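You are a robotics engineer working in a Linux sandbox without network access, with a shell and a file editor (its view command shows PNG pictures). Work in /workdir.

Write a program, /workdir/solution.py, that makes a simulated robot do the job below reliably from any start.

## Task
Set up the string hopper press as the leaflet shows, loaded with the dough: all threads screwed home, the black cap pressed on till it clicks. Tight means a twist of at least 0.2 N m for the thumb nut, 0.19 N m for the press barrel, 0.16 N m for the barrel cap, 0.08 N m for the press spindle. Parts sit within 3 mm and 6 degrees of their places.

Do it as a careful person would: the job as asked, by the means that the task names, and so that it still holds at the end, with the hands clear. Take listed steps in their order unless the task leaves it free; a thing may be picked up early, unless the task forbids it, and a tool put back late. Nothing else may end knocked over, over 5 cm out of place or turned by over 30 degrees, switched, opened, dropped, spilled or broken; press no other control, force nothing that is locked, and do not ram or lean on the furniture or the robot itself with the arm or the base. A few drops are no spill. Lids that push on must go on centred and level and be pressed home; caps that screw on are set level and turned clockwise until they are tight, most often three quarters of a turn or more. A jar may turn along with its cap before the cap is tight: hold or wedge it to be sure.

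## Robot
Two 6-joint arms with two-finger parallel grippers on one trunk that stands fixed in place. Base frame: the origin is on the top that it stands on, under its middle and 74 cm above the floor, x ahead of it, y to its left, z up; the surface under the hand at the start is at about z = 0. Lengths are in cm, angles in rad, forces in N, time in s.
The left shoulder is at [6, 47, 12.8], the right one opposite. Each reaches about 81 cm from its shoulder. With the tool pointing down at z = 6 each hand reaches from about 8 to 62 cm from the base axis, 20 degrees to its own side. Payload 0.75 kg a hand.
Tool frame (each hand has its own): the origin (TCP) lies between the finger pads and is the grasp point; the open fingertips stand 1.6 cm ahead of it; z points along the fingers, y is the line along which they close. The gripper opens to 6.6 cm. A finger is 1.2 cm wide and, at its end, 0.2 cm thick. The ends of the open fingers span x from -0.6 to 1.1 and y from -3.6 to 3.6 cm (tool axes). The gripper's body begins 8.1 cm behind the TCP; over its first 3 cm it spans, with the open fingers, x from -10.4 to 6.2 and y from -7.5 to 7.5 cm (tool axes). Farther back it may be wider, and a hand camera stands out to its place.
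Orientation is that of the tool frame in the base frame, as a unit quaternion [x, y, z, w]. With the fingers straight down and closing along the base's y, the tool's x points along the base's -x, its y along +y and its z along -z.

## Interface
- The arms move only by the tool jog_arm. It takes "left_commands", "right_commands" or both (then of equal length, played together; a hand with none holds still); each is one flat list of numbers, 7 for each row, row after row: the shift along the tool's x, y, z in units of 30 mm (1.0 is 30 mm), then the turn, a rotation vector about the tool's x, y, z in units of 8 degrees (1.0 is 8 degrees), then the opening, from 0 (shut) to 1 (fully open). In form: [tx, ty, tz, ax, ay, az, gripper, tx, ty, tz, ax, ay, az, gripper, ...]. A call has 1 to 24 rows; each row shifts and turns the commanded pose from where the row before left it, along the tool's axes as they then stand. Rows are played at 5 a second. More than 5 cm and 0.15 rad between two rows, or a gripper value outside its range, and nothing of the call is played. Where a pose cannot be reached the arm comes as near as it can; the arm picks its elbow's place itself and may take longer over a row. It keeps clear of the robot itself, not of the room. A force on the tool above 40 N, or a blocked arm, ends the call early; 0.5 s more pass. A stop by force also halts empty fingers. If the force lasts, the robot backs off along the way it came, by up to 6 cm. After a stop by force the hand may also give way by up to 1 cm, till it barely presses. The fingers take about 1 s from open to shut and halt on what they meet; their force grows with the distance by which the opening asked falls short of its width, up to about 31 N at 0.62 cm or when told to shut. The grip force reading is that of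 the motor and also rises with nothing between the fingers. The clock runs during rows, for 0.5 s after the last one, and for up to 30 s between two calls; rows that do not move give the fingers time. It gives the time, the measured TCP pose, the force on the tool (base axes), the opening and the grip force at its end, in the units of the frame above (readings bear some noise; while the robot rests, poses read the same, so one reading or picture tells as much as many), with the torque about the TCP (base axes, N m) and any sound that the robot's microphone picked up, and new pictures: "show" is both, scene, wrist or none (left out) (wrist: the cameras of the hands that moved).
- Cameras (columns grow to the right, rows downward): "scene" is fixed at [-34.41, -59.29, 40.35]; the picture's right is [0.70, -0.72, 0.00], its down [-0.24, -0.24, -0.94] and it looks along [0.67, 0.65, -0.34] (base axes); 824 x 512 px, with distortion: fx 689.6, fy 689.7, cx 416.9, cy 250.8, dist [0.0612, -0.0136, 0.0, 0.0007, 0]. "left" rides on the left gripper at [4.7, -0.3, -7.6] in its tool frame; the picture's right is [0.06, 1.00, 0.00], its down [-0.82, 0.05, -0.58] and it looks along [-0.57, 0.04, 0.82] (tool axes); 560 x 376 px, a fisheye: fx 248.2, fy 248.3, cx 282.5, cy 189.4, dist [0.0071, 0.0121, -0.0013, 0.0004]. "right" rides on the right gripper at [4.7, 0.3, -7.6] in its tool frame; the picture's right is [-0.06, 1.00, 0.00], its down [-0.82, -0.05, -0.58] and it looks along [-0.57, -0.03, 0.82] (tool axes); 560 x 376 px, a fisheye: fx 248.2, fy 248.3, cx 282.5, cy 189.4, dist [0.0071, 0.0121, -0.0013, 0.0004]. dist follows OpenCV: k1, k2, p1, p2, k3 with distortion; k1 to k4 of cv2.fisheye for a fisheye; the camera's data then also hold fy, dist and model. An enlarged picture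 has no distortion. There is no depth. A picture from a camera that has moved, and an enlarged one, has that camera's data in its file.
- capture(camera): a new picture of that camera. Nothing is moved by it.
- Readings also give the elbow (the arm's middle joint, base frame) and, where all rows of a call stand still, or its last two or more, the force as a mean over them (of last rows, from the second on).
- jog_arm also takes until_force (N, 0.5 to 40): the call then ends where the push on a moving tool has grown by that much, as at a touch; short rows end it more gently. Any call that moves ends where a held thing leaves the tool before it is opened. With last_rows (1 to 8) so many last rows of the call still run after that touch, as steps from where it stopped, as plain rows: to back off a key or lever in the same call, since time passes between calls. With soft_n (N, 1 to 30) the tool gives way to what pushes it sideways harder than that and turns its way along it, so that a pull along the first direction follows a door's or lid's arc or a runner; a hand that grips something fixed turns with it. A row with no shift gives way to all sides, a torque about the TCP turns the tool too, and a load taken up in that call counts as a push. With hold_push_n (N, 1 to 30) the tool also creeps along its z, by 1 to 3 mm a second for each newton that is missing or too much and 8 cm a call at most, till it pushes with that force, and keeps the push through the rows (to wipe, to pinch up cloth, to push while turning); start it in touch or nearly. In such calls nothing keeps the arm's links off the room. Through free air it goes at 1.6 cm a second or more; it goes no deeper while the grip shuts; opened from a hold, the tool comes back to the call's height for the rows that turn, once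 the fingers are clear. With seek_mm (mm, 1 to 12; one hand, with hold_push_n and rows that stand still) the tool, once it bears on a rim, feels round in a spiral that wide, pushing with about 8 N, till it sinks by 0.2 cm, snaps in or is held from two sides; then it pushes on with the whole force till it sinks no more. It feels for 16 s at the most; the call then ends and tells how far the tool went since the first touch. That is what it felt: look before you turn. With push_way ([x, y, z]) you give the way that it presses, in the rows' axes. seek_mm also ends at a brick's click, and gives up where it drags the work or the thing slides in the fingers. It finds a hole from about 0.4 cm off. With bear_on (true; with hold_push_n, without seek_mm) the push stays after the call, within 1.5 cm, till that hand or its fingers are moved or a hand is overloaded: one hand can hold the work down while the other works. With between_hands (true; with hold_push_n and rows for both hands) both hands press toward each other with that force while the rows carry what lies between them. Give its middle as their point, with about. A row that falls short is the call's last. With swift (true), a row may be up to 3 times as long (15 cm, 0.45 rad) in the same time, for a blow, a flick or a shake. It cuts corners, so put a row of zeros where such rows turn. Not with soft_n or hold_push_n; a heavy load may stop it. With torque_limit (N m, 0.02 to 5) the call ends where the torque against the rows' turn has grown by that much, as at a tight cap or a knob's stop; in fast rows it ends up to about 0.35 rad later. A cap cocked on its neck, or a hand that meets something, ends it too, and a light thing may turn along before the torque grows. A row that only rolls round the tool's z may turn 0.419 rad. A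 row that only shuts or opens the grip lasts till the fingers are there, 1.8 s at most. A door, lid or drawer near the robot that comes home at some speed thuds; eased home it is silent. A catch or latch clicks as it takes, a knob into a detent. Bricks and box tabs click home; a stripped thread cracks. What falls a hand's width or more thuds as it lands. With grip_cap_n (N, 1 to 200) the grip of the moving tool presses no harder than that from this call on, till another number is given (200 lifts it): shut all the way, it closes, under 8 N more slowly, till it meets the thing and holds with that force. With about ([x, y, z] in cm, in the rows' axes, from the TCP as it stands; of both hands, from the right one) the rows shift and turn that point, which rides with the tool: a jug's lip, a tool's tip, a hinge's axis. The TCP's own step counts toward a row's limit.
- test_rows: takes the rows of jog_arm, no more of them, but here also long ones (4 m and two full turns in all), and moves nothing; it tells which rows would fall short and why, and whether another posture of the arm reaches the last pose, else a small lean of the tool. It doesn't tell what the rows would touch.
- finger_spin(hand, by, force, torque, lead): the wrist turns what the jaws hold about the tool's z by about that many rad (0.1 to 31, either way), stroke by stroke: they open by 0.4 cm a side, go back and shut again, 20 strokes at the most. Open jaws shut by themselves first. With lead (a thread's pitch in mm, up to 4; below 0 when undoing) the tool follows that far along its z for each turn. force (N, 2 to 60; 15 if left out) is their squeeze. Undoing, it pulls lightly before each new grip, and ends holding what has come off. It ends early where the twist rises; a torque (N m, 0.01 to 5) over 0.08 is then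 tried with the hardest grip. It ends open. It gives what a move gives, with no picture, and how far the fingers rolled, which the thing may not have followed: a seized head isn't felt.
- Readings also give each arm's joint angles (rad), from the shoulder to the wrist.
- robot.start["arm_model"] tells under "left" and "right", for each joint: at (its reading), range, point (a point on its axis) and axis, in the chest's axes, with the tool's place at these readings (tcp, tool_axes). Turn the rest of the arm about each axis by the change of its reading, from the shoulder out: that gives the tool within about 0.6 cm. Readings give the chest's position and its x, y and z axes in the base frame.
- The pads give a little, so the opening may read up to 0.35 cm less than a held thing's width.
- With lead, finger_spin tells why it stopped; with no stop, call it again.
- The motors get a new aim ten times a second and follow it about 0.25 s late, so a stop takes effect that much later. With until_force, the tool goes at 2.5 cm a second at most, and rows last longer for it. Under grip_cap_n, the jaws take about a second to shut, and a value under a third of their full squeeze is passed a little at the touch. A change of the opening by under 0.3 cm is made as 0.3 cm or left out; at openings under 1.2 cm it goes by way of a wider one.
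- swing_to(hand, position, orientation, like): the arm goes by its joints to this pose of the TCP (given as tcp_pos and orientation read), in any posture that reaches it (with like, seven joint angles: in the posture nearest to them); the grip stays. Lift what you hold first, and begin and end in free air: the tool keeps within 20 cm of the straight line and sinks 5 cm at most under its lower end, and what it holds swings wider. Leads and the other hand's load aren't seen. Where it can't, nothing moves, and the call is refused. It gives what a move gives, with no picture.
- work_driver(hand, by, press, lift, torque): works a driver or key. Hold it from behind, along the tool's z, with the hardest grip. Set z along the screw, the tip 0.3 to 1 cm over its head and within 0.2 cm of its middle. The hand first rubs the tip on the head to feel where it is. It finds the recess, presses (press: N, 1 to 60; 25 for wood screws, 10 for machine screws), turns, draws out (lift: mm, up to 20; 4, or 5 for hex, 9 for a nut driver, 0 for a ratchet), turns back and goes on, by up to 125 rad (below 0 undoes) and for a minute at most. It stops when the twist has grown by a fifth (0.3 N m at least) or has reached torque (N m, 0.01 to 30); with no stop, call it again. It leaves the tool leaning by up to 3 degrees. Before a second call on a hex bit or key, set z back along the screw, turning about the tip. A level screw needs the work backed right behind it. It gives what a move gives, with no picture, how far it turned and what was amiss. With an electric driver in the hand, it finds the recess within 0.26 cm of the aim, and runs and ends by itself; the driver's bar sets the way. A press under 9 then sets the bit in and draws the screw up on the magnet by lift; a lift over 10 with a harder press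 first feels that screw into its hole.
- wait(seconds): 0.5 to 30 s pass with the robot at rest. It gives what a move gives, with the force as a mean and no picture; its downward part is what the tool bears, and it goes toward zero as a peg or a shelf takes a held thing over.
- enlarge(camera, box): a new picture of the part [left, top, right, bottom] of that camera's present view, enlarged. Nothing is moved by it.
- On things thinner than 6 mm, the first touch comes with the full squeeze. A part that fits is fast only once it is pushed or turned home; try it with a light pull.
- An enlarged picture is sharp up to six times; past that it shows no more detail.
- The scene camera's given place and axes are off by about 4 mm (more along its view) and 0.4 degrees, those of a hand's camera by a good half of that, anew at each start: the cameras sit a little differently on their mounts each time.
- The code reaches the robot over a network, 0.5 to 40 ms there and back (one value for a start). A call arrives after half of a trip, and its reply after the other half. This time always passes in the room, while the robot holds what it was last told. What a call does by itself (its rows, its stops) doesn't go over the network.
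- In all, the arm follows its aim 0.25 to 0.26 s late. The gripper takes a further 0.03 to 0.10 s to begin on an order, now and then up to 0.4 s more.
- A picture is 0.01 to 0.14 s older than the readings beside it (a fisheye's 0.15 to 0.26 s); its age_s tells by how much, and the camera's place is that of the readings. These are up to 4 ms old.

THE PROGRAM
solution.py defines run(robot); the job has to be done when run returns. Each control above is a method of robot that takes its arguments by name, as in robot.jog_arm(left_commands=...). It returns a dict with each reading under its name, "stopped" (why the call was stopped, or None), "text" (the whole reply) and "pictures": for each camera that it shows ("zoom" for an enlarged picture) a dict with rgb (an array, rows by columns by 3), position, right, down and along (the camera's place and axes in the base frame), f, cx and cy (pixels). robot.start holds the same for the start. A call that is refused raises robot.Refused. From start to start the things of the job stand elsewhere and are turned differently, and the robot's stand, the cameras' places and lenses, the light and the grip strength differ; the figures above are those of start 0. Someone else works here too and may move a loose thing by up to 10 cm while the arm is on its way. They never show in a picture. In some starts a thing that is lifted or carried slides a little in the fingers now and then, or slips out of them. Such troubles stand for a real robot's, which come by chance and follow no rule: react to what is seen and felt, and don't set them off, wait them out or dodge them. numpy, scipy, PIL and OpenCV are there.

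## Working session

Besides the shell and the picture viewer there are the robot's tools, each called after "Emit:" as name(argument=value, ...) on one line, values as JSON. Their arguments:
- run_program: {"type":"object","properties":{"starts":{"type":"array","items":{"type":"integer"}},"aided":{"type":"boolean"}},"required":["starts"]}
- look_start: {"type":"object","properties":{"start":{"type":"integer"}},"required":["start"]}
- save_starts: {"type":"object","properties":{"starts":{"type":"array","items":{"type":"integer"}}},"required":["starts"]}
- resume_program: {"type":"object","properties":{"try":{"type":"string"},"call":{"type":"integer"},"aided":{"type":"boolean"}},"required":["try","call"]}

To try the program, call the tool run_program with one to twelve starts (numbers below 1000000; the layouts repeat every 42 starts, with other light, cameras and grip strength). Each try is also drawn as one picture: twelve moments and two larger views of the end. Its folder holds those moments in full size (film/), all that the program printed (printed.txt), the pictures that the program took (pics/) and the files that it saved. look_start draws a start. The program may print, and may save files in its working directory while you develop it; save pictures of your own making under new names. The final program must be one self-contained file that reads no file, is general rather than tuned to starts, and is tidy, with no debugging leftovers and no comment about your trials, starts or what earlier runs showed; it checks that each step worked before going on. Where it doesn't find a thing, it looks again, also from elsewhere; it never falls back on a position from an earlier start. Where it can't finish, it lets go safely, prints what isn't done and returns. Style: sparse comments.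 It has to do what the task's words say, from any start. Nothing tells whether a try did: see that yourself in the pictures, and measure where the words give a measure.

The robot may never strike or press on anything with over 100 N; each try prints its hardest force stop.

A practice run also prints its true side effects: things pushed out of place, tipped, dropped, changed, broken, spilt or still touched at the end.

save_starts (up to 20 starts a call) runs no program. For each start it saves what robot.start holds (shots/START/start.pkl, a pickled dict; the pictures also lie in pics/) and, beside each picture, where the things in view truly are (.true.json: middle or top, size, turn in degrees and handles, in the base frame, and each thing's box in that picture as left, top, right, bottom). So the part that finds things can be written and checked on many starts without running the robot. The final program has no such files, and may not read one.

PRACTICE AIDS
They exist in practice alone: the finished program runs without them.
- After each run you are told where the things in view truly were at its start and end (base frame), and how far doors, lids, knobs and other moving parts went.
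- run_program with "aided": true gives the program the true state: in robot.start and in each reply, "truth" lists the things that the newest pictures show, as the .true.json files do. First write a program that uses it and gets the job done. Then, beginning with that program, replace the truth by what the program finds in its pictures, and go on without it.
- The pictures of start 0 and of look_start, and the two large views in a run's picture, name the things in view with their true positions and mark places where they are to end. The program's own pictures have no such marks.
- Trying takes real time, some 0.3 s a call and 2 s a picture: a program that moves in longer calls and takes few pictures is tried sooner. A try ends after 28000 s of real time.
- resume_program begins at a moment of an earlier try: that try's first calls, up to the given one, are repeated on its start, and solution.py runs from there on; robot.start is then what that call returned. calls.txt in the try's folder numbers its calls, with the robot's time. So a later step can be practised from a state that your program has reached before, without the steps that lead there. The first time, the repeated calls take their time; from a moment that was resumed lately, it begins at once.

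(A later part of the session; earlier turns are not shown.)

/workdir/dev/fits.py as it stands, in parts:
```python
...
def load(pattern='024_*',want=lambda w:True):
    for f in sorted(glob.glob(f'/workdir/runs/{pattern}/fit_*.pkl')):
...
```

View /tmp/m.png

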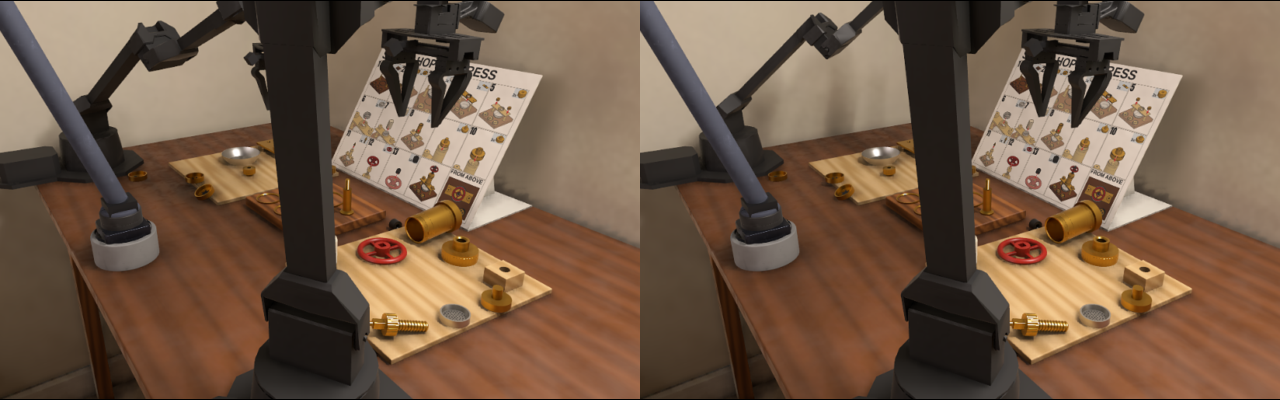

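View /workdir/runs/033_start53/film.png

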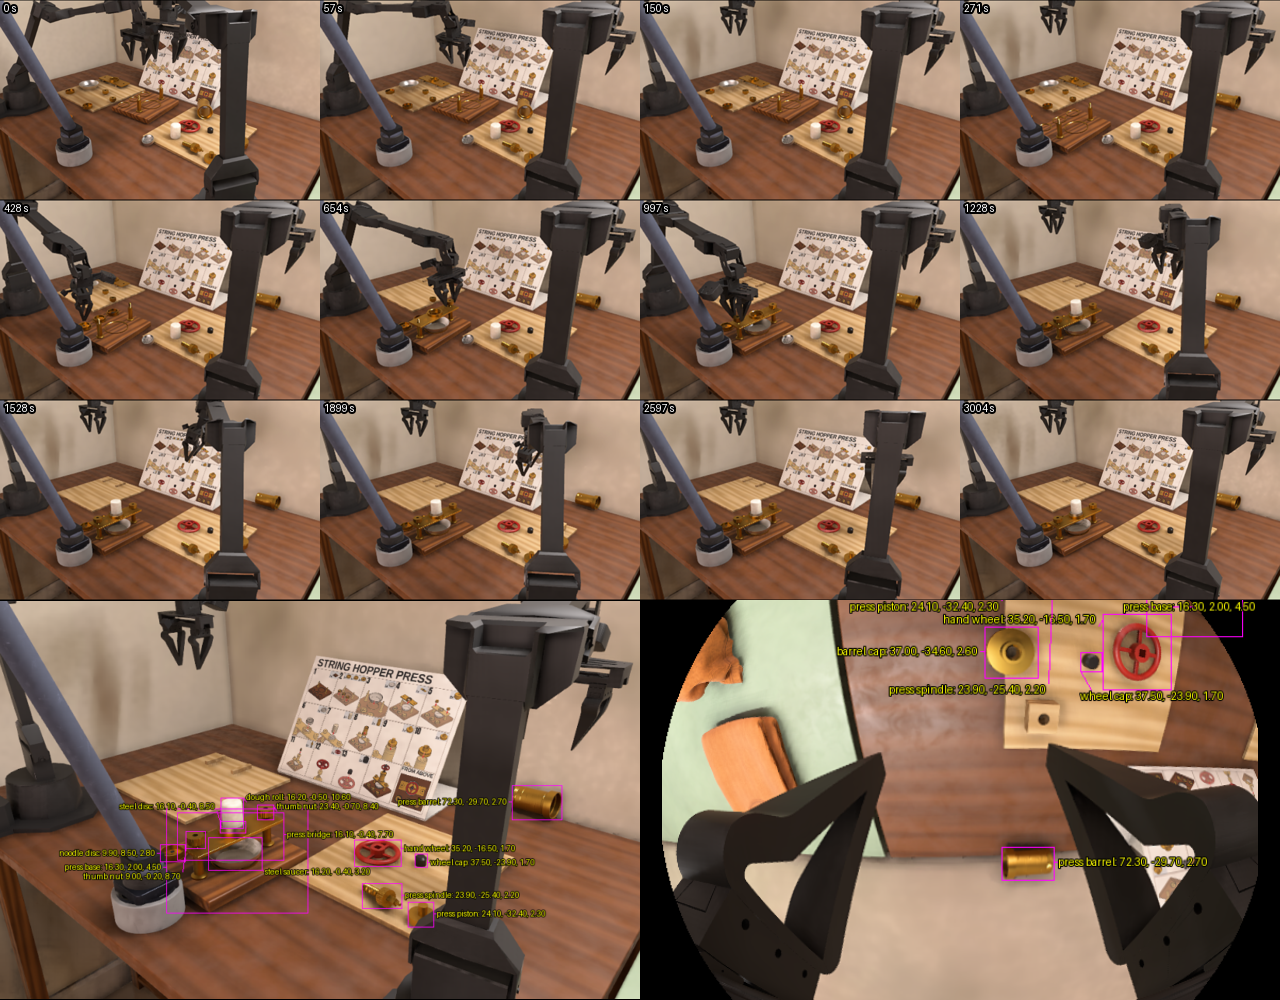

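```bash
cd /workdir && python - <<'E'
import pickle,glob,numpy as np
prev=None
for f in sorted(glob.glob('runs/033_start53/looks_*.pkl')):
    d=pickle.load(open(f,'rb'));print(f[-8:],[(k,d['truth'][k][0]['centre']) for k in ('barrel','spindle') if k in d['truth']])
E
ls runs/033_start53/pics | head -5;  ls runs/033_start53/pics | wc -l; grep -n "pull\|=====" runs/033_start53/log.txt | cut -c1-150; echo; sed -n '/#1318/,/#1400/p' runs/033_start54/log.txt | cut -c1-170; awk '/===== barrel/,/===== piston/' runs/033_start54/log.txt | head -24 | cut -c1-170
```

```text
0152.pkl [('barrel', [47.2, -15.0, 3.6]), ('spindle', [24.7, -25.6, 2.2])]
1349.pkl [('barrel', [72.3, -29.7, 2.7]), ('spindle', [23.9, -25.4, 2.2])]
1371.pkl [('barrel', [72.3, -29.7, 2.7]), ('spindle', [23.9, -25.4, 2.2])]
1434.pkl [('barrel', [72.3, -29.7, 2.7]), ('spindle', [23.9, -25.4, 2.2])]
1471.pkl [('barrel', [72.3, -29.7, 2.7]), ('spindle', [23.9, -25.4, 2.2])]
1524.pkl [('barrel', [72.3, -29.7, 2.7]), ('spindle', [23.9, -25.4, 2.2])]
1546.pkl [('barrel', [72.3, -29.7, 2.7]), ('spindle', [23.9, -25.4, 2.2])]
1608.pkl [('barrel', [72.3, -29.7, 2.7]), ('spindle', [23.9, -25.4, 2.2])]
1644.pkl [('barrel', [72.3, -29.7, 2.7]), ('spindle', [23.9, -25.4, 2.2])]
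1681.pkl [('barrel', [72.3, -29.7, 2.7]), ('spindle', [23.9, -25.4, 2.2])]
1705.pkl [('barrel', [72.3, -29.7, 2.7]), ('spindle', [23.9, -25.4, 2.2])]
1738.pkl [('barrel', [72.3, -29.7, 2.7]), ('spindle', [23.9, -25.4, 2.2])]
1771.pkl [('barrel', [72.3, -29.7, 2.7]), ('spindle', [23.9, -25.4, 2.2])]
1793.pkl [('barrel', [72.3, -29.7, 2.7]), ('spindle', [23.9, -25.4, 2.2])]
1856.pkl [('barrel', [72.3, -29.7, 2.7]), ('spindle', [23.9, -25.4, 2.2])]
1893.pkl [('barrel', [72.3, -29.7, 2.7]), ('spindle', [23.9, -25.4, 2.2])]
1931.pkl [('barrel', [72.3, -29.7, 2.7]), ('spindle', [23.9, -25.4, 2.2])]
1988.pkl [('barrel', [72.3, -29.7, 2.7]), ('spindle', [23.9, -25.4, 2.2])]
2012.pkl [('barrel', [72.3, -29.7, 2.7]), ('spindle', [23.9, -25.4, 2.2])]
2035.pkl [('barrel', [72.3, -29.7, 2.7]), ('spindle', [23.9, -25.4, 2.2])]
2057.pkl [('barrel', [72.3, -29.7, 2.7]), ('spindle', [23.9, -25.4, 2.2])]
2120.pkl [('barrel', [72.3, -29.7, 2.7]), ('spindle', [23.9, -25.4, 2.2])]
2157.pkl [('barrel', [72.3, -29.7, 2.7]), ('spindle', [23.9, -25.4, 2.2])]
2194.pkl [('barrel', [72.3, -29.7, 2.7]), ('spindle', [23.9, -25.4, 2.2])]
2219.pkl [('barrel', [72.3, -29.7, 2.7]), ('spindle', [23.9, -25.4, 2.2])]
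2252.pkl [('barrel', [72.3, -29.7, 2.7]), ('spindle', [23.9, -25.4, 2.2])]
2285.pkl [('barrel', [72.3, -29.7, 2.7]), ('spindle', [23.9, -25.4, 2.2])]
2307.pkl [('barrel', [72.3, -29.7, 2.7]), ('spindle', [23.9, -25.4, 2.2])]
2372.pkl [('barrel', [72.3, -29.7, 2.7]), ('spindle', [23.9, -25.4, 2.2])]
2409.pkl [('barrel', [72.3, -29.7, 2.7]), ('spindle', [23.9, -25.4, 2.2])]
2449.pkl [('barrel', [72.3, -29.7, 2.7]), ('spindle', [23.9, -25.4, 2.2])]
2473.pkl [('barrel', [72.3, -29.7, 2.7]), ('spindle', [23.9, -25.4, 2.2])]
000_left.json
000_left.png
000_right.json
000_right.png
000_scene.json
1504
40:  230 #161 pull l off [-1.16 -0.27 -0.16] [ 0.2 -0.2 -0.2] gap 1.55 sq 20.9 F [ 1.  4. -8.]
43:  257 #177 pull l off [-0.94  0.42 -0.18] [ 0.2 -0.4 -0.1] gap 1.55 sq 21.2 F [ 7. -8. -4.]
45:  270 #185 ===== star disc
68:  324 #227 ===== ribbon disc
91:  375 #295 ===== noodle disc
114:  428 #388 ===== saucer
137:  489 #448 ===== bridge
161:  563 #508 ===== first nut
341:  910 #910 ===== second nut
401: 1077 #1198 ===== steel disc
424: 1156 #1274 ===== dough
448: 1205 #1318 ===== barrel

 1273 #1318 hover r off [0.01 0.03 0.08] [-0.1  0.4  0.3] gap 2.77 sq 3.5 F [ -6. -16.  -6.]
 1274 #1319 dip r off [-0.03  0.06 -0.24] [-0.7  0.8  0.4] gap 2.77 sq 4.4 F [1. 3. 2.] 0.5
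 1279 #1324 station r 0.50 n772 [0.09 0.08 0.11] [-0.1  0.1  0.4] ERR [-0.71 -0.04  0.34] tilt 0/0 dyaw 1
 1279 #1325 mate r 0.47 n1236 [ 0.04 -0.14 -0.14] [ 0.1 -0.   0.1] 
 1279 #1325 seat dough r 0.64 n147 [-0.16 -0.04 -0.08] [0.2 0.4 0. ] ERR [-0.15 -0.08  0.1 ] tilt 1/0
 1279 #1325 verify l [0.51 0.27 0.11 0.  ] [ 0.03 -0.15 -0.08]
 1279 #1325 verify l [0.51 0.27 0.11 0.  ] [ 0.03 -0.15 -0.08]
 1279 #1325 verify l [0.51 0.27 0.11 0.  ] [ 0.03 -0.15 -0.08]
 1279 #1325 ===== barrel
 1279 #1325 SAVED barrel tests 280 cpu 154 rss 431
 1292 #1333 study barrel r 0.58 n958 [-0.02 -0.32 -0.05] [ 0.2  0.1 -0.4] ERR [0.12 0.16 0.02] tilt 93/94
 1305 #1338 barrel l 0.59 n379 [ 0.18  0.24 -0.09] [-0.4 -0.   0.2] ERR [ 0.28  0.4  -0.1 ] tilt 93/94
 1315 #1347 settled l off [-0.05  0.01  0.04] [ 0.2 -0.4 -0.2] gap 6.16 sq 0.1 F [ 1. -3. -2.]
 1316 #1348 rested l off [-0.08 -0.03  0.11] [-0.2 -0.5 -0.4] gap 6.16 sq 0.1 F [ 7. -9. -2.]
 1318 #1349 grip l off [-0.09  0.03 -0.01] [ 0.2 -0.4 -0.4] gap 4.71 sq 29.9 F [ 2. -3. -0.]
 1320 #1352 held barrel l 0.52 n303 [-0.16 -0.02  0.03] [-0.  -0.6  0.1] 
 1320 #1352 held barrel l 0.52 n303 [-0.16 -0.02  0.03] [ 0.  -0.6  0.1] 
 1322 #1354   !! stopped in row 6 (left hand): the arm was blocked; the commanded pose is now the measured  []
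 1322 #1354 TROUBLE the left arm was stopped: stopped in row 6 (left hand): the arm was blocked; the commanded pose is now the mea 
 1326 #1357 held barrel l 0.07 n426 [0.2  0.01 0.14] [0.2 0.5 2.1] 
 1326 #1357 held barrel l 0.39 n629 [-0.2  -0.   -0.05] [  0.  -20.2   0.2] 
 1332 #1369 station l 0.12 n88 [-0.17 -0.16 -0.15] [-0.3 -0.1  0.5] ERR [-0.85 -0.31  0.04] tilt 0/0 dyaw 2
 1332 #1369 TROUBLE the base is not where it was 
 1342 #1375 down l off [ 0.16 -0.06  0.15] [-0.4 -0.6  0.2] gap 4.67 sq 28.1 F [ 4. -3. 10.]
 1352 #1383 base l 0.47 n755 [11.86 12.04 -0.1 ] [-0.2  0.2 42.7] ERR [-0.8 -0.1 -0.1] tilt 0/0 dyaw 1
 1362 #1386 base l 0.48 n788 [11.91 12.19 -0.07] [ 1.4 -0.5 43.1] ERR [-0.76 -0.07 -0.08] tilt 1/0 dyaw 2
 1372 #1389 base l 0.50 n791 [11.9  12.08 -0.14] [ 0.1 -0.8 42.7] ERR [-0.82 -0.1  -0.14] tilt 1/0 dyaw 1
 1388 #1397 study barrel l 0.60 n1061 [-0.06 -0.02 -0.11] [ 0.4  0.6 -0. ] ERR [-0.47  0.06  0.01] tilt 0/0
 1399 #1402 barrel l 0.72 n669 [ 0.07  0.   -0.03] [ 0.  -0.2  0. ] ERR [-0.42  0.06 -0.02] tilt 0/0
 1403 #1405 settled l off [ 0.03 -0.03  0.02] [ 0.5 -0.1 -0.1] gap 6.08 sq 0.2 F [ 0. -2.  2.]
 1404 #1406 rested l off [0.05 0.   0.02] [ 0.5 -0.1 -0.1] gap 6.08 sq 0.0 F [-1.  0. -1.]
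 1406 #1407 grip l off [ 0.02 -0.01  0.03] [ 0.5 -0.  -0.1] gap 4.75 sq 29.6 F [-1.  1. -0.]
 1408 #1410 held barrel l 0.68 n578 [ 0.03  0.01 -0.  ] [-0.2 -0.1 -0.2] 
 1408 #1410 held barrel l 0.67 n580 [ 0.03  0.01 -0.  ] [-0.2 -0.1 -0.1] 
 1414 #1413 station l 0.46 n563 [ 0.07 -0.16  0.15] [-0.   0.2  0.1] ERR [-0.74 -0.25  0.  ] tilt 1/0 dyaw 1
 1414 #1414 mate l 0.62 n362 [-0.03  0.04 -0.11] [ 0.  -0.   0.2] 
 1414 #1415 held barrel l 0.63 n446 [-0.01 -0.01 -0.  ] [-0.  -0.   0.1] 
 1414 #1415 held barrel l 0.63 n446 [-0.01 -0.01 -0.  ] [-0.  -0.   0.1] 
 1420 #1419 held barrel l 0.57 n444 [0. 0. 0.] [ 0.1  0.  -0.1] 
 1420 #1419 held barrel l 0.57 n444 [0. 0. 0.] [ 0.1  0.  -0. ] 
 1431 #1428 hover l off [ 0.02 -0.02 -0.06] [0.3 0.2 0.1] gap 4.75 sq 29.4 F [ 4. -8. -4.]
 1432 #1429 dip l off [0.15 0.07 0.11] [0.6 0.  0.1] gap 4.75 sq 29.9 F [-2.  6.  0.] 0.41000000000000003
 1433 #1431 held barrel l 0.61 n442 [-0.02  0.    0.01] [-0.4  0.8 -0. ] 
 1433 #1431 held barrel l 0.61 n442 [-0.02  0.    0.01] [-0.4  0.8 -0. ] 
 1438 #1433 stroke [0.] z 16.13 q5 0.10 T 0.06 gap 4.75 sq 30 [ 0. -1.  1.]
 1442 #1435 stroke [0.] z 16.04 q5 2.84 T 0.05 gap 4.75 sq 30 [-0. -0.  8.]
 1442 #1435 height [0.47 0.87] z 16.04 q5 2.84 T 0.05 gap 4.75 sq 30 [-0. -0.  8.]
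 1448 #1441 regrip l 0.61 n987 [-0.05  0.01 -0.  ] [-0.3  0.3  0. ] 
 1448 #1441 centred l off [ 0.   -0.    0.08] [-0.2  0.1 -0. ] gap 6.04 sq 0.0 F [ 1. -2. -2.]
 1455 #1445 stroke [0.] z 16.06 q5 -0.01 T 0.08 gap 4.71 sq 30 [ 3. -6.  7.]
 1459 #1447 stroke [0.] z 15.93 q5 2.84 T 0.06 gap 4.67 sq 29 [ 1. -3. 12.]
 1459 #1447 height [0.28 1.78] z 15.93 q5 2.84 T 0.06 gap 4.67 sq 29 [ 1. -3. 12.]
 1465 #1453 regrip l 0.53 n979 [-0.09 -0.05 -0.05] [-0.3  0.4 -0.1] 
 1474 #1463 centred l off [-0.01  0.02 -0.03] [ 0.1  0.2 -0. ] gap 6.08 sq 0.0 F [-0.  0. -4.]
 1481 #1467 stroke [0.] z 15.66 q5 -0.01 T 0.08 gap 4.75 sq 29 [ 4. -7.  5.]
 1485 #1469 stroke [0.] z 15.56 q5 2.84 T 0.06 gap 4.75 sq 30 [0. 0. 7.]
 1485 #1469 height [0.07 2.68] z 15.56 q5 2.84 T 0.06 gap 4.75 sq 30 [0. 0. 7.]
 1491 #1475 regrip l 0.64 n993 [-0.02 -0.07  0.04] [-0.4  0.4  0. ] 
 1493 #1477 centred l off [ 0.01 -0.01 -0.1 ] [0.  0.2 0.1] gap 6.04 sq 0.1 F [-2.  8. -3.]
 1498 #1481 stroke [1.] z 15.48 q5 -0.81 T -0.30 gap 4.67 sq 30 [-1.  4. -1.]
 1500 #1484 tighten [  4.  82. -82.] z 15.49 q5 -0.82 T 0.04 gap 4.67 sq 30 [  1.  -2. -14.]
 1501 #1486 tighten [  5.  81. -82.] z 15.49 q5 -0.81 T 0.33 gap 4.67 sq 30 [ -1.  -2. -12.]
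 1502 #1488 tighten [  6.  80. -82.] z 15.50 q5 -0.79 T 0.33 gap 4.67 sq 30 [ -2.   1. -13.]
 1502 #1490 tighten [  7.  79. -82.] z 15.50 q5 -0.77 T 0.37 gap 4.67 sq 29 [  0.  -3. -10.]
 1503 #1492 tighten [  8.  77. -82.] z 15.49 q5 -0.74 T 0.38 gap 4.67 sq 30 [ -0.  -3. -11.]
 1504 #1494 tighten [  9.  76. -82.] z 15.49 q5 -0.72 T 0.40 gap 4.67 sq 30 [  1.  -2. -10.]
 1505 #1496 tighten [ 10.  74. -82.] z 15.49 q5 -0.69 T 0.39 gap 4.67 sq 30 [ 2. -8. -7.]
 1505 #1498 tighten [ 11.  73. -82.] z 15.49 q5 -0.67 T 0.38 gap 4.67 sq 30 [ 2. -8. -7.]
 1506 #1500 tighten [ 12.  72. -82.] z 15.49 q5 -0.65 T 0.38 gap 4.67 sq 29 [ -1.  -1. -13.]
 1507 #1502 tighten [ 13.  71. -83.] z 15.49 q5 -0.63 T 0.58 gap 4.67 sq 29 [ 0. -3. -9.]
 1508 #1503 height [0.05 3.01] z 15.49 q5 -0.64 T -0.24 gap 4.67 sq 30 [  0.   1. -12.]
 1513 #1509 station l 0.50 n571 [-0.02  0.09 -0.25] [-0.3  0.6 -0.2] ERR [-0.71 -0.13 -0.25] tilt 0/0 dyaw 2
 1513 #1510 mate l 0.44 n1129 [0.02 0.02 0.1 ] [-0.1  0.  -0. ] 
 1513 #1510 seat barrel l 0.68 n496 [-0.03 -0.04  0.12] [ 0.1 -0.3 -0. ] ERR [-0.26 -0.02 -0.09] tilt 0/0
 1513 #1510 verify l [0.14 0.26 0.06 0.  ] [ 0.04 -0.06  0.12]
 1513 #1510 verify l [0.14 0.26 0.06 0.  ] [ 0.04 -0.06  0.12]
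 1513 #1510 verify l [0.14 0.26 0.06 0.  ] [ 0.04 -0.06  0.12]
 1513 #1510 ===== piston
 1513 #1510 SAVED piston tests 289 cpu 181 rss 431
 1529 #1519 study piston r 0.72 n352 [ 0.04 -0.58  0.06] [-0.8 -0.1  0. ] ERR [0.3  0.3  0.22] tilt 0/0
 1540 #1525 piston r 0.62 n310 [ 0.01 -0.05  0.05] [ 0.3 -0.  -0. ] ERR [0.31 0.24 0.28] tilt 0/0
 1550 #1535 settled r off [0.09 0.06 0.07] [0.  0.1 0.2] gap 2.70 sq 0.0 F [6. 2. 2.]
 1551 #1536 rested r off [-0.02  0.04  0.08] [-0.1  0.4  0.1] gap 2.70 sq 0.0 F [-5. -2. -4.]
 1553 #1537 grip r off [0.02 0.11 0.1 ] [-0.   0.2  0.1] gap 1.29 sq 30.4 F [-0. -1. -1.]
 1555 #1540 held piston r 0.79 n230 [0.12 0.01 0.13] [-0.  -0.3  0.1] 
 1555 #1540 held piston r 0.78 n229 [0.12 0.01 0.13] [-0.  -0.3  0. ] 
 1561 #1543 station r 0.47 n411 [ 0.11 -0.08  0.23] [ 0.4 -0.1  0.4] ERR [-0.59 -0.23  0.08] tilt 0/0 dyaw 2
 1561 #1544 mate r 0.63 n506 [ 0.   -0.06  0.03] [0.1 0.3 0. ] 
 1561 #1545 held piston r 0.73 n247 [-0.  0.  0.] [-0.1  0.   0.3] 
 1561 #1545 held piston r 0.74 n248 [-0.  0.  0.] [-0.1  0.   0.2] 
 1574 #1557 held piston r 0.53 n247 [-0.  0. -0.] [ 0.   0.1 -0.1] 
 1574 #1557 held piston r 0.53 n247 [-0.  0. -0.] [ 0.   0.1 -0.1] 
 1578 #1561 hover r off [ 0.01 -0.04  0.01] [-0.1  0.2  0. ] gap 1.29 sq 29.8 F [-1. -2. -4.]
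 1579 #1562 dip r off [ 0.02  0.05 -0.23] [-1.   0.5  0.1] gap 1.29 sq 30.2 F [ -5. -14.  -8.] 0.5
 1582 #1563 sink r off [0.06 0.16 0.2 ] [ 0.1 -0.2  0.3] gap 1.29 sq 29.8 F [ 5. 14.  3.] 0.05
 1587 #1568 station r 0.54 n629 [-0.13 -0.01  0.14] [-0.1  0.3 -0.2] ERR [-0.7  -0.23  0.23] tilt 0/0 dyaw 2
 1587 #1569 mate r 0.53 n1286 [-0.01  0.02  0.01] [ 0.3  0.  -0.1] 
 1587 #1569 seat piston r 0.72 n154 [ 0.05  0.05 -0.02] [-0.3  0.1  0. ] ERR [-0.13 -0.11  0.2 ] tilt 1/0
 1587 #1569 verify l [0.17 0.05 0.08 0.  ] [-0.05  0.06 -0.02]
 1587 #1569 verify l [0.17 0.05 0.08 0.  ] [-0.05  0.06 -0.02]
 1587 #1569 verify l [0.17 0.05 0.08 0.  ] [-0.05  0.06 -0.02]
 1587 #1569 ===== cap
 1587 #1569 SAVED cap tests 289 cpu 185 rss 431
 1601 #1577 study cap r 0.44 n1061 [-0.03 -0.12  0.22] [-0.  -0.5 -0.1] ERR [0.43 0.07 0.41] tilt 15/14
 1617 #1588 cap r 0.73 n437 [ 0.01 -0.06 -0.06] [-0.4 -0.2 -0. ] ERR [0.44 0.02 0.35] tilt 14/14
 1622 #1592 settled r off [-0.03  0.06  0.04] [-0.3 -0.2  0.2] gap 3.84 sq 0.1 F [-3. -1.  1.]
 1622 #1593 rested r off [-0.14  0.1   0.05] [-0.7 -0.2  0.4] gap 3.84 sq 0.0 F [ 1. -1. -3.]
 1624 #1594 grip r off [-0.15  0.11  0.07] [-0.7 -0.1  0.4] gap 2.55 sq 29.7 F [ 0. -0. -1.]
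 1626 #1597 held cap r 0.73 n328 [0.03 0.01 0.03] [-0.1 -0.1  0.2] 
 1626 #1597 held cap r 0.73 n328 [0.03 0.01 0.03] [-0.1 -0.1  0.1] 
 1633 #1601 station r 0.52 n546 [0.26 0.06 0.15] [-0.2 -0.2 -0.6] ERR [-0.47 -0.08  0.39] tilt 0/0 dyaw 2
 1633 #1602 mate r 0.62 n662 [-0.14  0.01 -0.22] [0.1 0.1 0. ] 
 1633 #1603 held cap r 0.69 n341 [0.02 0.   0.  ] [ 0.   0.  -0.1] 
 1633 #1603 held cap r 0.69 n341 [ 0.02  0.   -0.  ] [ 0.   0.  -0.1] 
 1646 #1615 held cap r 0.68 n345 [-0.  0.  0.] [-0.   0.1  0.1] 
 1646 #1615 held cap r 0.68 n347 [-0.  0.  0.] [-0.   0.1  0. ] 
 1646 #1615 hover r off [0.06 0.01 0.05] [-0.3  0.4 -0.1] gap 2.55 sq 30.6 F [-0. -2. -4.]
 1648 #1616 dip r off [0.04 0.08 0.14] [-0.8  0.8 -0.1] gap 2.55 sq 29.4 F [-1. -5.  2.] 0.6200000000000001
 1649 #1618 held cap r 0.68 n343 [ 0.  0. -0.] [ 0.1  2.7 -0.5] 
 1649 #1618 held cap r 0.67 n344 [ 0.  0. -0.] [ 0.2  2.7 -0.3] 
 1653 #1622 station r 0.53 n414 [-0.08 -0.14 -0.15] [-0.3 -0.2  0.4] ERR [-0.57 -0.2   0.24] tilt 0/0 dyaw 2
 1653 #1623 mate r 0.52 n1017 [-0.14  0.11  0.06] [0.1 0.2 0.3] 
 1653 #1623 seat cap r 0.59 n405 [ 0.08 -0.14 -0.2 ] [0.2 0.3 0. ] ERR [-0.17 -0.1   0.16] tilt 1/0
 1653 #1623 verify l [0.35 0.44 0.09 0.  ] [ 0.16  0.06 -0.2 ]
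 1653 #1623 verify l [0.35 0.44 0.09 0.  ] [ 0.16  0.06 -0.2 ]
 1653 #1623 verify l [0.35 0.44 0.09 0.  ] [ 0.16  0.06 -0.2 ]
 1664 #1628 station l 0.44 n738 [-0.01  0.1  -0.43] [ 0.2 -0.2 -0.7] ERR [-0.77  0.01 -0.12] tilt 0/0 dyaw 2
 1668 #1632 regrip l 0.60 n845 [ 0.04 -0.1  -0.07] [-0.1  0.   0. ] 
 1672 #1635 centred l off [-0.01  0.06 -0.03] [ 0.1 -0.2  0. ] gap 3.88 sq 0.1 F [ 1. -2.  3.]
 1679 #1639 stroke [0.] z 18.75 q5 0.01 T 0.05 gap 2.43 sq 30 [ 4. -7. -0.]
 1682 #1641 stroke [0.] z 18.64 q5 2.84 T 0.06 gap 2.43 sq 30 [-0.  2.  6.]
 1682 #1641 height [0.32 0.9 ] z 18.64 q5 2.84 T 0.06 gap 2.43 sq 30 [-0.  2.  6.]
 1688 #1647 regrip l 0.52 n805 [-0.06  0.04  0.11] [-0.2  0.   0. ] 
 1690 #1649 centred l off [ 0.   -0.05 -0.05] [ 0.1 -0.2 -0.3] gap 3.84 sq 0.0 F [-5. 11. -4.]
 1697 #1653 stroke [0.] z 18.62 q5 -0.01 T 0.05 gap 2.43 sq 30 [ 2. -6.  4.]
 1701 #1655 stroke [0.] z 18.52 q5 2.84 T 0.07 gap 2.43 sq 30 [ 2. -5.  8.]
 1701 #1655 height [0.26 1.81] z 18.52 q5 2.84 T 0.07 gap 2.43 sq 30 [ 2. -5.  8.]
 1707 #1661 regrip l 0.60 n796 [-0.   -0.   -0.05] [-0.2  0.   0. ] 
 1712 #1667 centred l off [0.03 0.04 0.02] [ 0.2 -0.5  0.3] gap 3.84 sq 0.0 F [ 2. -5. -1.]
 1720 #1671 stroke [0.] z 18.49 q5 -0.01 T 0.04 gap 2.43 sq 30 [ 0. -1.  0.]
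 1723 #1673 stroke [0.] z 18.41 q5 2.84 T 0.07 gap 2.43 sq 30 [-2.  4.  1.]
 1723 #1673 height [0.05 2.71] z 18.41 q5 2.84 T 0.07 gap 2.43 sq 30 [-2.  4.  1.]
 1729 #1679 regrip l 0.59 n798 [-0.01  0.03 -0.03] [-0.1  0.  -0. ] 
 1736 #1686 centred l off [0.01 0.   0.15] [-0.1 -0.5  0.2] gap 3.84 sq 0.0 F [-1.  5. -0.]
 1741 #1690 stroke [1.] z 18.49 q5 -1.25 T -0.21 gap 2.43 sq 30 [ 2. -4.  2.]
 1743 #1693 tighten [  4. -69. -82.] z 18.49 q5 -1.25 T 0.07 gap 2.43 sq 30 [ 3. -8. -7.]
 1744 #1695 tighten [  5. -70. -82.] z 18.49 q5 -1.24 T 0.15 gap 2.43 sq 30 [ 3. -9. -6.]
< truncated lines 199-225 >
...n228 [ 0.15  0.02 -0.04] [-2.4  0.3 -2.3] 
 1807 #1757 held spindle r 0.59 n226 [ 0.15  0.02 -0.05] [-3.   0.3 -3.3] 
 1812 #1760 station r 0.53 n222 [ 0.23 -0.11  0.58] [0.4 0.  0.5] ERR [-0.49 -0.18  0.46] tilt 1/0 dyaw 2
 1812 #1761 mate r 0.63 n345 [-0.18  0.08 -0.22] [-0.   0.1  0. ] 
 1812 #1762 held spindle r 0.56 n191 [-0.01  0.01  0.  ] [-0.7 -0.2 -1.2] 
 1812 #1762 held spindle r 0.58 n191 [-0.01  0.01  0.  ] [-1.1 -0.3 -1.8] 
 1819 #1768 held spindle r 0.51 n192 [-0.  0.  0.] [-0.4  0.1 -0.7] 
 1819 #1768 held spindle r 0.51 n192 [0.   0.01 0.  ] [-0.5  0.1 -0.9] 
 1832 #1782 hover r off [0.13 0.01 0.08] [-0.   0.   0.1] gap 2.66 sq 29.9 F [ 5. 11.  4.]
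 1834 #1783 dip r off [0.04 0.05 0.11] [-0.4  0.1  0.4] gap 2.66 sq 30.3 F [-4. -7.  4.] 0.35
 1834 #1785 held spindle r 0.48 n192 [0.08 0.01 0.02] [-0.7  2.5 -0.8] 
 1834 #1785 held spindle r 0.50 n192 [0.03 0.01 0.  ] [-0.8 -0.  -1.2] 
 1834 #1785 TROUBLE the spindle has slid in the fingers 
 1837 #1788 held spindle r 0.57 n189 [0.03 0.01 0.01] [-0.7 -1.1 -1.7] 
 1837 #1788 held spindle r 0.57 n188 [0.03 0.01 0.01] [-0.9 -1.  -2.1] 
 1839 #1791 station r 0.51 n204 [-0.11  0.11 -0.28] [-0. -0. -0.] ERR [-0.61 -0.07  0.18] tilt 1/0 dyaw 2
 1839 #1792 mate r 0.66 n335 [-0.07 -0.08 -0.  ] [-0.  0.  0.] 
 1839 #1793 held spindle r 0.63 n189 [-0.01  0.    0.01] [-0.2 -0.1 -0.4] 
 1839 #1793 held spindle r 0.62 n189 [-0.01  0.01  0.01] [-0.3 -0.1 -0.5] 
 1852 #1806 held spindle r 0.50 n188 [-0.  0.  0.] [-0.1 -0.2 -0.3] 
 1852 #1806 held spindle r 0.49 n189 [-0.01  0.    0.  ] [-0.1 -0.2 -0.4] 
 1861 #1815 hover r off [ 0.05 -0.03 -0.07] [-0.1  0.4  0.2] gap 2.62 sq 30.2 F [3. 8. 1.]
 1863 #1816 dip r off [ 0.1  -0.05  0.18] [0.1 0.4 0.2] gap 2.62 sq 30.0 F [-2. -3. -1.] 0.35
 1864 #1818 held spindle r 0.48 n191 [0.05 0.01 0.03] [-0.   3.  -0.7] 
 1864 #1818 held spindle r 0.49 n189 [-0.01  0.01  0.03] [ 0.1  0.7 -0.8] 
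 1864 #1818 TROUBLE the spindle has slid in the fingers 
 1875 #1825 down r off [-0.01  0.11 -0.08] [ 0.3 -0.2  0.3] gap 2.62 sq 29.5 F [3. 5. 8.]
 1896 #1838 study spindle l 0.60 n312 [-0.02  0.11  0.04] [ -0.    0.6 -84.1] ERR [-0.2   0.08 -0.08] tilt 0/0 dyaw 3
 1911 #1844 spindle l 0.47 n296 [-0.04  0.12  0.17] [ 0.1 -0.1 -5.7] ERR [-0.24  0.19  0.09] tilt 0/0 dyaw -3
 1919 #1851 settled l off [-0.05 -0.   -0.09] [-0.  -0.3 -0.3] gap 4.10 sq 0.1 F [-4.  4. -3.]
 1920 #1852 rested l off [ 0.01 -0.07 -0.1 ] [-0.3 -0.4 -0.2] gap 4.10 sq 0.0 F [-0. -0. -2.]
 1921 #1853 grip l off [ 0.02 -0.05 -0.1 ] [-0.2 -0.5 -0.3] gap 2.62 sq 30.2 F [ 2. -3.  0.]
 1923 #1856 held spindle l 0.53 n234 [-0.09  0.01  0.15] [-0.4  0.6 -0.2] 
 1923 #1856 held spindle l 0.53 n235 [-0.09  0.01  0.15] [-0.4  0.6 -0.1] 
 1929 #1859 station l 0.49 n488 [-0.08 -0.16 -0.39] [-0.4 -0.1 -1.1] ERR [-0.69 -0.19 -0.21] tilt 0/0 dyaw 1
 1929 #1860 mate l 0.70 n358 [-0.04  0.06  0.07] [0.1 0.  0. ] 
 1929 #1861 held spindle l 0.42 n181 [-0.01 -0.02  0.04] [ 0.   0.1 -3.9] 
 1929 #1861 held spindle l 0.42 n181 [-0.02 -0.02  0.05] [ 0.   0.1 -4.1] 
 1943 #1874 held spindle l 0.42 n190 [ 0.09 -0.   -0.  ] [-0.2  2.  -1.4] 
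 1943 #1874 held spindle l 0.42 n189 [ 0.09 -0.   -0.01] [-0.2  2.  -1.4] 
 1943 #1874 TROUBLE the spindle has slid in the fingers 
 1945 #1877 held spindle l 0.39 n189 [ 0.02 -0.01 -0.02] [-0.2  0.  -1.3] 
 1945 #1877 held spindle l 0.39 n189 [ 0.02 -0.01 -0.01] [-0.1  0.  -1.4] 
 1948 #1880 station l 0.45 n523 [-0.04  0.02  0.06] [-0.   0.   0.1] ERR [-0.73 -0.17 -0.15] tilt 0/0 dyaw 1
 1948 #1881 mate l 0.64 n392 [-0.03  0.03 -0.02] [0.1 0.1 0. ] 
 1948 #1882 held spindle l 0.42 n172 [ 0.    0.01 -0.01] [ 0.1 -0.3  1.3] 
 1948 #1882 held spindle l 0.42 n170 [-0.01  0.01  0.  ] [ 0.2 -0.4  1.3] 
 1956 #1888 held spindle l 0.37 n179 [0.01 0.   0.06] [0.1 2.8 0. ] 
 1956 #1888 held spindle l 0.38 n178 [-0.01  0.    0.1 ] [ 0.1  3.  -0.1] 
 1956 #1888 hover l off [ 0.06 -0.01  0.01] [ 0.1  0.3 -0. ] gap 2.62 sq 29.8 F [-0.  2. -3.]
 1957 #1889 dip l off [ 0.01 -0.04  0.12] [ 0.5  0.4 -0.1] gap 2.62 sq 29.9 F [-0. -2. 11.] 0.35
 1958 #1891 held spindle l 0.32 n180 [-0.01 -0.    0.06] [ 0.7  3.5 -0.1] 
 1958 #1891 held spindle l 0.33 n184 [-0.02 -0.05  0.06] [2.2 2.9 0.4] 
 1962 #1893 stroke [0.] z 23.71 q5 0.10 T 0.03 gap 2.62 sq 30 [  3. -12.  -0.]
 1968 #1895 stroke [0.] z 23.54 q5 2.84 T 0.11 gap 2.62 sq 30 [ -1.   5. -12.]
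 1968 #1895 height [1.8  0.87] z 23.54 q5 2.84 T 0.11 gap 2.62 sq 30 [ -1.   5. -12.]
 1973 #1901 regrip l 0.43 n467 [ 0.   -0.01  0.02] [ -0.    0.  -37.5] 
 1975 #1902 centred l off [ 0.04 -0.05  0.03] [ 0.1 -0.   0. ] gap 4.03 sq 0.0 F [  4. -12.   5.]
 1980 #1906 stroke [0.] z 23.35 q5 -0.01 T 0.05 gap 2.66 sq 30 [ 0. -2. -0.]
 1985 #1908 stroke [0.] z 23.20 q5 2.84 T 0.06 gap 2.66 sq 30 [ -2.   4. -10.]
 1985 #1908 height [1.49 1.77] z 23.20 q5 2.84 T 0.06 gap 2.66 sq 30 [ -2.   4. -10.]
 1991 #1914 regrip l 0.39 n441 [ 0.01 -0.   -0.06] [-0.   0.1 -8.4] 
 1993 #1916 centred l off [-0.01 -0.03  0.02] [-0.  -0.1 -0.2] gap 4.07 sq 0.1 F [-2.  4. -5.]
 1999 #1920 stroke [0.] z 22.98 q5 -0.01 T 0.03 gap 2.66 sq 30 [ 3. -6. -3.]
 2003 #1922 stroke [0.] z 22.82 q5 2.83 T 0.05 gap 2.66 sq 31 [  0.   2. -11.]
 2003 #1922 height [1.12 2.68] z 22.82 q5 2.83 T 0.05 gap 2.66 sq 31 [  0.   2. -11.]
 2009 #1928 regrip l 0.39 n423 [-0.01 -0.03 -0.05] [ 0.1 -0.1 32.2] 
 2010 #1929 centred l off [-0.03 -0.05 -0.02] [-0.  -0.5  0.3] gap 4.07 sq 0.0 F [-4. 13. -7.]
 2017 #1933 stroke [0.] z 22.60 q5 -0.02 T 0.04 gap 2.70 sq 30 [-2.  4. -8.]
 2021 #1935 stroke [0.] z 22.48 q5 2.83 T 0.06 gap 2.70 sq 30 [  4. -11.  -2.]
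 2021 #1935 height [0.76 3.58] z 22.48 q5 2.83 T 0.06 gap 2.70 sq 30 [  4. -11.  -2.]
 2027 #1941 regrip l 0.40 n398 [ 0.01  0.01 -0.04] [ -0.1   0.1 -24.2] 
 2032 #1946 centred l off [ 0.02 -0.04 -0.  ] [-0.2 -0.4  0.3] gap 4.07 sq 0.2 F [  6. -14.   5.]
 2037 #1950 stroke [0.] z 22.18 q5 -0.01 T 0.04 gap 2.70 sq 30 [ -0.   3. -13.]
 2042 #1952 stroke [0.] z 22.03 q5 2.84 T 0.06 gap 2.70 sq 30 [  4. -10.  -1.]
 2042 #1952 height [0.41 4.49] z 22.03 q5 2.84 T 0.06 gap 2.70 sq 30 [  4. -10.  -1.]
 2048 #1958 regrip l 0.35 n398 [ 0.02 -0.01 -0.06] [-0.  -0.1  7.8] 
 2051 #1961 centred l off [-0.01  0.01 -0.02] [ 0.1 -0.3 -0. ] gap 4.10 sq 0.1 F [ 3. -6.  2.]
 2058 #1965 stroke [0.] z 21.84 q5 -0.02 T 0.07 gap 2.70 sq 30 [  5. -10.  -5.]
 2060 #1967 stroke [1.] z 21.80 q5 0.52 T -0.12 gap 2.70 sq 30 [-2.  6.  0.]
 2062 #1970 tighten [  4.  23. -83.] z 21.81 q5 0.50 T 0.08 gap 2.70 sq 30 [ 0.  2. -7.]
 2063 #1972 tighten [  5.  22. -83.] z 21.81 q5 0.52 T 0.18 gap 2.70 sq 31 [ 2. -4. -1.]
 2064 #1974 tighten [  6.  21. -83.] z 21.81 q5 0.55 T 0.21 gap 2.70 sq 30 [ 0. -1. -5.]
 2064 #1976 tighten [  7.  19. -83.] z 21.81 q5 0.57 T 0.18 gap 2.70 sq 30 [-1.  1. -6.]
 2065 #1978 tighten [  8.  18. -83.] z 21.81 q5 0.59 T 0.18 gap 2.70 sq 30 [ -2.   4. -10.]
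 2066 #1980 tighten [  9.  17. -83.] z 21.80 q5 0.62 T 0.19 gap 2.70 sq 30 [-0. -0. -4.]
 2067 #1982 tighten [ 10.  16. -83.] z 21.81 q5 0.64 T 0.33 gap 2.70 sq 29 [ 0. -2. -4.]
 2067 #1983 height [0.12 5.02] z 21.80 q5 0.64 T -0.07 gap 2.70 sq 30 [ 2. -8.  1.]
 2073 #1989 station l 0.47 n638 [ 0.03  0.04 -0.04] [ 0.1 -0.1 -0.1] ERR [-0.7  -0.13 -0.19] tilt 0/0 dyaw 1
 2073 #1990 mate l 0.51 n1193 [ 0.01 -0.04  0.03] [-0.1  0.1  0.2] 
 2073 #1990 seat spindle l 0.48 n180 [0.01 0.   0.12] [ -0.3  -0.2 -11.8] ERR [-0.24 -0.11 -0.07] tilt 0/0 dyaw -2
 2073 #1990 verify l [0.05 0.26 0.08 0.  ] [-0.03 -0.    0.12]
 2073 #1990 verify l [0.05 0.26 0.08 0.  ] [-0.03 -0.    0.12]
 2073 #1990 verify l [0.05 0.26 0.08 0.  ] [-0.03 -0.    0.12]
 2073 #1990 ===== wheel
 2073 #1990 SAVED wheel tests 294 cpu 211 rss 431
 2090 #1999 study wheel r 0.51 n1493 [-1.26 -0.18 -0.16] [-0.8 -0.   6.9] ERR [0.05 0.15 0.18] tilt 0/0 dyaw 1
 2109 #2005 wheel r 0.56 n572 [ 0.08 -0.06 -0.03] [0.2 0.4 0.5] ERR [0.14 0.09 0.15] tilt 0/0 dyaw 2
 2124 #2019 settled r off [-0.11  0.03 -0.03] [0.3 0.  0.5] gap 3.91 sq 0.1 F [3. 4. 1.]
 2125 #2020 rested r off [-0.15  0.07 -0.01] [ 0.4 -0.1  0.7] gap 3.91 sq 0.0 F [ 2.  6. -0.]
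 2126 #2021 grip r off [-0.17  0.07 -0.09] [0.4 0.1 0.9] gap 2.51 sq 30.0 F [3. 8. 0.]
 2128 #2024 held wheel r 0.74 n363 [-0.06  0.01 -0.07] [ 0.2 -0.1  0.3] 
 2128 #2024 held wheel r 0.74 n362 [-0.06  0.01 -0.07] [ 0.2 -0.1  0.3] 
 2134 #2027 station r 0.50 n131 [ 0.31 -0.04  0.14] [-0.   0.2  0.3] ERR [-0.39 -0.24 -0.01] tilt 0/0 dyaw 1
 2134 #2028 mate r 0.38 n226 [-0.14  0.07  0.04] [-0.  -0.   9.2] 
 2134 #2029 held wheel r 0.67 n358 [0.01 0.01 0.02] [0.5 0.  0.2] 
 2134 #2029 held wheel r 0.67 n356 [0.01 0.01 0.02] [0.6 0.  0.3] 
 2142 #2035 held wheel r 0.67 n342 [ 0.01 -0.   -0.01] [0.1 0.5 0.3] 
 2142 #2035 held wheel r 0.67 n344 [ 0.01 -0.   -0.01] [0.1 0.5 0.3] 
 2158 #2052 hover r off [ 0.03 -0.03  0.03] [0.2 0.5 0.1] gap 2.51 sq 30.1 F [1. 7. 3.]
 2160 #2053 dip r off [-0.04 -0.04 -0.01] [-0.3  0.6  0.1] gap 2.51 sq 30.2 F [-0. -2.  1.] 0.5
 2162 #2054 sink r off [-0.08 -0.08  0.42] [ 0.7 -0.2 -0.2] gap 2.51 sq 29.8 F [ 5. 15.  6.] 0.05
 2164 #2055 sink r off [-0.06 -0.05  0.19] [ 0.7 -0.3 -0. ] gap 2.51 sq 30.1 F [ 0.  2. 10.] 0.3
 2168 #2060 station r 0.47 n295 [-0.18  0.01  0.33] [ 0.2 -0.2  0.4] ERR [-0.58 -0.24  0.32] tilt 0/0 dyaw 2
 2168 #2061 mate r 0.56 n656 [-0.02  0.01  0.08] [ 0.3  0.1 -0.5] 
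 2168 #2061 seat wheel r 0.72 n413 [ 0.04  0.11 -0.11] [-0.2 -0.1  9.5] ERR [-0.09 -0.08  0.27] tilt 1/0 dyaw 1
 2168 #2061 verify l [0.23 0.24 0.04 0.79] [-0.1   0.06 -0.11]
 2168 #2061 verify l [0.23 0.24 0.04 0.79] [-0.1   0.06 -0.11]
 2168 #2061 verify l [0.23 0.24 0.04 0.79] [-0.1   0.06 -0.11]
 2168 #2061 ===== black cap
 2168 #2061 SAVED black cap tests 294 cpu 220 rss 431
 2182 #2072 study black cap r 0.60 n164 [0.59 0.07 0.27] [ 6.9  1.8 -0.4] ERR [-0.16  0.    0.41] tilt 87/86
 2188 #2140 relay r [ 19.19 -14.     1.9 ] [1. 0. 0.] black cap (0.8, 0.8, 2.0, 0.45, 31, 1.3, False)
 2200 #2145 black cap r 0.83 n187 [ 0.03 -0.02 -0.13] [ 0.3 -0.8 -0.2] ERR [-0.13 -0.02  0.29] tilt 87/86
 2207 #2151 settled r off [-0.03 -0.06 -0.01] [-0.1 -0.2  0.2] gap 3.31 sq 0.0 F [-3. -6.  1.]
 2208 #2152 rested r off [-0.05 -0.06 -0.04] [-0.2 -0.5  0.1] gap 3.31 sq 0.1 F [ 1.  2. -1.]
 2209 #2153 grip r off [-0.09 -0.05 -0.04] [-0.1 -0.5  0.4] gap 1.86 sq 29.7 F [ 0.  1. -0.]
 2212 #2156 held black cap r 0.76 n136 [ 0.09  0.01 -0.09] [ 0.  -0.3  0.5] 
 2212 #2156 held black cap r 0.76 n136 [ 0.1   0.01 -0.09] [ 0.  -0.4  0.5] 
 2215 #2159 held black cap r 0.83 n125 [ 0.    0.   -0.01] [-0.   0.  -0.3] 
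 2215 #2159 held black cap r 0.83 n125 [ 0.    0.   -0.01] [-0.   0.  -0.3] 
 2221 #2163 down r off [-0.02 -0.09  0.23] [-0.  -0.4  0.2] gap 1.86 sq 30.4 F [ 0. -4. 16.]
 2237 #2175 study black cap r 0.65 n223 [-0.1  -0.02  0.09] [30.1  1.1  0.1] ERR [0.08 0.11 0.32] tilt 91/90
 2249 #2181 black cap r 0.76 n166 [ 0.18 -0.13 -0.37] [ 0.  -3.6 -0.6] ERR [ 0.25 -0.02  0.  ] tilt 87/90
 2252 #2183 settled r off [-0.03  0.03 -0.06] [-0.4 -0.8  0.5] gap 3.31 sq 0.1 F [ 6.  6. -3.]
 2253 #2184 rested r off [-0.15  0.11 -0.08] [-0.1 -0.9  0.9] gap 3.31 sq 0.1 F [-1. -0.  4.]
 2254 #2185 grip r off [-0.18  0.11 -0.09] [-0.3 -1.   0.9] gap 1.82 sq 29.9 F [2. 2. 4.]
 2257 #2188 held black cap r 0.79 n93 [-0.13  0.01 -0.04] [-0.1 -2.4 -1.3] 
 2257 #2188 held black cap r 0.75 n131 [-0.13  0.02 -0.06] [-0.6 -3.1 -2. ] 
 2262 #2191 station r 0.53 n437 [ 0.16  0.09 -0.15] [-0.3 -0.  -0.3] ERR [-0.47  0.01  0.25] tilt 0/0 dyaw 1
 2262 #2192 mate r 0.39 n146 [-0.09 -0.17  0.07] [-0.   0.   1.2] 
 2262 #2193 held black cap r 0.84 n180 [ 0.    0.   -0.03] [-0.  -1.1 -0.1] 
 2262 #2193 held black cap r 0.84 n180 [ 0.    0.   -0.04] [-0.  -1.1 -0.1] 
 2272 #2203 held black cap r 0.83 n179 [-0.    0.    0.01] [-0.   0.1 -0.2] 
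 2272 #2203 held black cap r 0.83 n180 [-0.    0.    0.01] [-0.1  0.1 -0.4] 
 2275 #2206 hover r off [ 0.03 -0.01  0.08] [0.2 0.  0.1] gap 1.82 sq 30.0 F [ 4. 13.  4.]
 2277 #2207 dip r off [ 0.05  0.07 -0.08] [-0.3  0.   0.2] gap 1.82 sq 29.8 F [-2. -9. -0.] 0.5
 2280 #2209 press r off [ 0.02  0.02 -0.25] [ 0.2 -0.1  0. ] gap 1.82 sq 30.4 F [1. 6. 9.] 0.3
 2282 #2210 press r off [ 0.02  0.06 -0.27] [ 0.4 -0.2  0. ] gap 1.82 sq 30.2 F [-3. -3. 11.] 0.6
 2284 #2211   !!  ['heard: snap']
 2284 #2211 press r off [ 0.01  0.01 -0.37] [ 0.8 -0.2  0. ] gap 1.82 sq 30.0 F [-2. -5. 11.] 0.8999999999999999
 2288 #2216 station r 0.50 n523 [ 0.06 -0.17 -0.04] [-0.2 -0.2  0. ] ERR [-0.43 -0.15  0.21] tilt 0/0 dyaw 1
 2288 #2217 mate r 0.55 n857 [-0.07 -0.11 -0.01] [-0.4  0.1  0.2] 
 2288 #2217 seat black cap r 0.71 n240 [-0.01  0.01  0.09] [ 0.3  0.1 -0. ] ERR [-0.08 -0.21  0.29] tilt 0/0
 2288 #2217 verify l [0.02 0.21 0.08 0.  ] [-0.01 -0.01  0.09]
 2288 #2217 verify l [0.02 0.21 0.08 0.  ] [-0.01 -0.01  0.09]
 2288 #2217 verify l [0.02 0.21 0.08 0.  ] [-0.01 -0.01  0.09]
 2288 #2217 DONE
 1279 #1325 ===== barrel
 1279 #1325 SAVED barrel tests 280 cpu 154 rss 431
 1292 #1333 study barrel r 0.58 n958 [-0.02 -0.32 -0.05] [ 0.2  0.1 -0.4] ERR [0.12 0.16 0.02] tilt 93/94
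 1305 #1338 barrel l 0.59 n379 [ 0.18  0.24 -0.09] [-0.4 -0.   0.2] ERR [ 0.28  0.4  -0.1 ] tilt 93/94
 1315 #1347 settled l off [-0.05  0.01  0.04] [ 0.2 -0.4 -0.2] gap 6.16 sq 0.1 F [ 1. -3. -2.]
 1316 #1348 rested l off [-0.08 -0.03  0.11] [-0.2 -0.5 -0.4] gap 6.16 sq 0.1 F [ 7. -9. -2.]
 1318 #1349 grip l off [-0.09  0.03 -0.01] [ 0.2 -0.4 -0.4] gap 4.71 sq 29.9 F [ 2. -3. -0.]
 1320 #1352 held barrel l 0.52 n303 [-0.16 -0.02  0.03] [-0.  -0.6  0.1] 
 1320 #1352 held barrel l 0.52 n303 [-0.16 -0.02  0.03] [ 0.  -0.6  0.1] 
 1322 #1354   !! stopped in row 6 (left hand): the arm was blocked; the commanded pose is now the measured  []
 1322 #1354 TROUBLE the left arm was stopped: stopped in row 6 (left hand): the arm was blocked; the commanded pose is now the mea 
 1326 #1357 held barrel l 0.07 n426 [0.2  0.01 0.14] [0.2 0.5 2.1] 
 1326 #1357 held barrel l 0.39 n629 [-0.2  -0.   -0.05] [  0.  -20.2   0.2] 
 1332 #1369 station l 0.12 n88 [-0.17 -0.16 -0.15] [-0.3 -0.1  0.5] ERR [-0.85 -0.31  0.04] tilt 0/0 dyaw 2
 1332 #1369 TROUBLE the base is not where it was 
 1342 #1375 down l off [ 0.16 -0.06  0.15] [-0.4 -0.6  0.2] gap 4.67 sq 28.1 F [ 4. -3. 10.]
 1352 #1383 base l 0.47 n755 [11.86 12.04 -0.1 ] [-0.2  0.2 42.7] ERR [-0.8 -0.1 -0.1] tilt 0/0 dyaw 1
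 1362 #1386 base l 0.48 n788 [11.91 12.19 -0.07] [ 1.4 -0.5 43.1] ERR [-0.76 -0.07 -0.08] tilt 1/0 dyaw 2
 1372 #1389 base l 0.50 n791 [11.9  12.08 -0.14] [ 0.1 -0.8 42.7] ERR [-0.82 -0.1  -0.14] tilt 1/0 dyaw 1
 1388 #1397 study barrel l 0.60 n1061 [-0.06 -0.02 -0.11] [ 0.4  0.6 -0. ] ERR [-0.47  0.06  0.01] tilt 0/0
 1399 #1402 barrel l 0.72 n669 [ 0.07  0.   -0.03] [ 0.  -0.2  0. ] ERR [-0.42  0.06 -0.02] tilt 0/0
 1403 #1405 settled l off [ 0.03 -0.03  0.02] [ 0.5 -0.1 -0.1] gap 6.08 sq 0.2 F [ 0. -2.  2.]
 1404 #1406 rested l off [0.05 0.   0.02] [ 0.5 -0.1 -0.1] gap 6.08 sq 0.0 F [-1.  0. -1.]
 1406 #1407 grip l off [ 0.02 -0.01  0.03] [ 0.5 -0.  -0.1] gap 4.75 sq 29.6 F [-1.  1. -0.]
```

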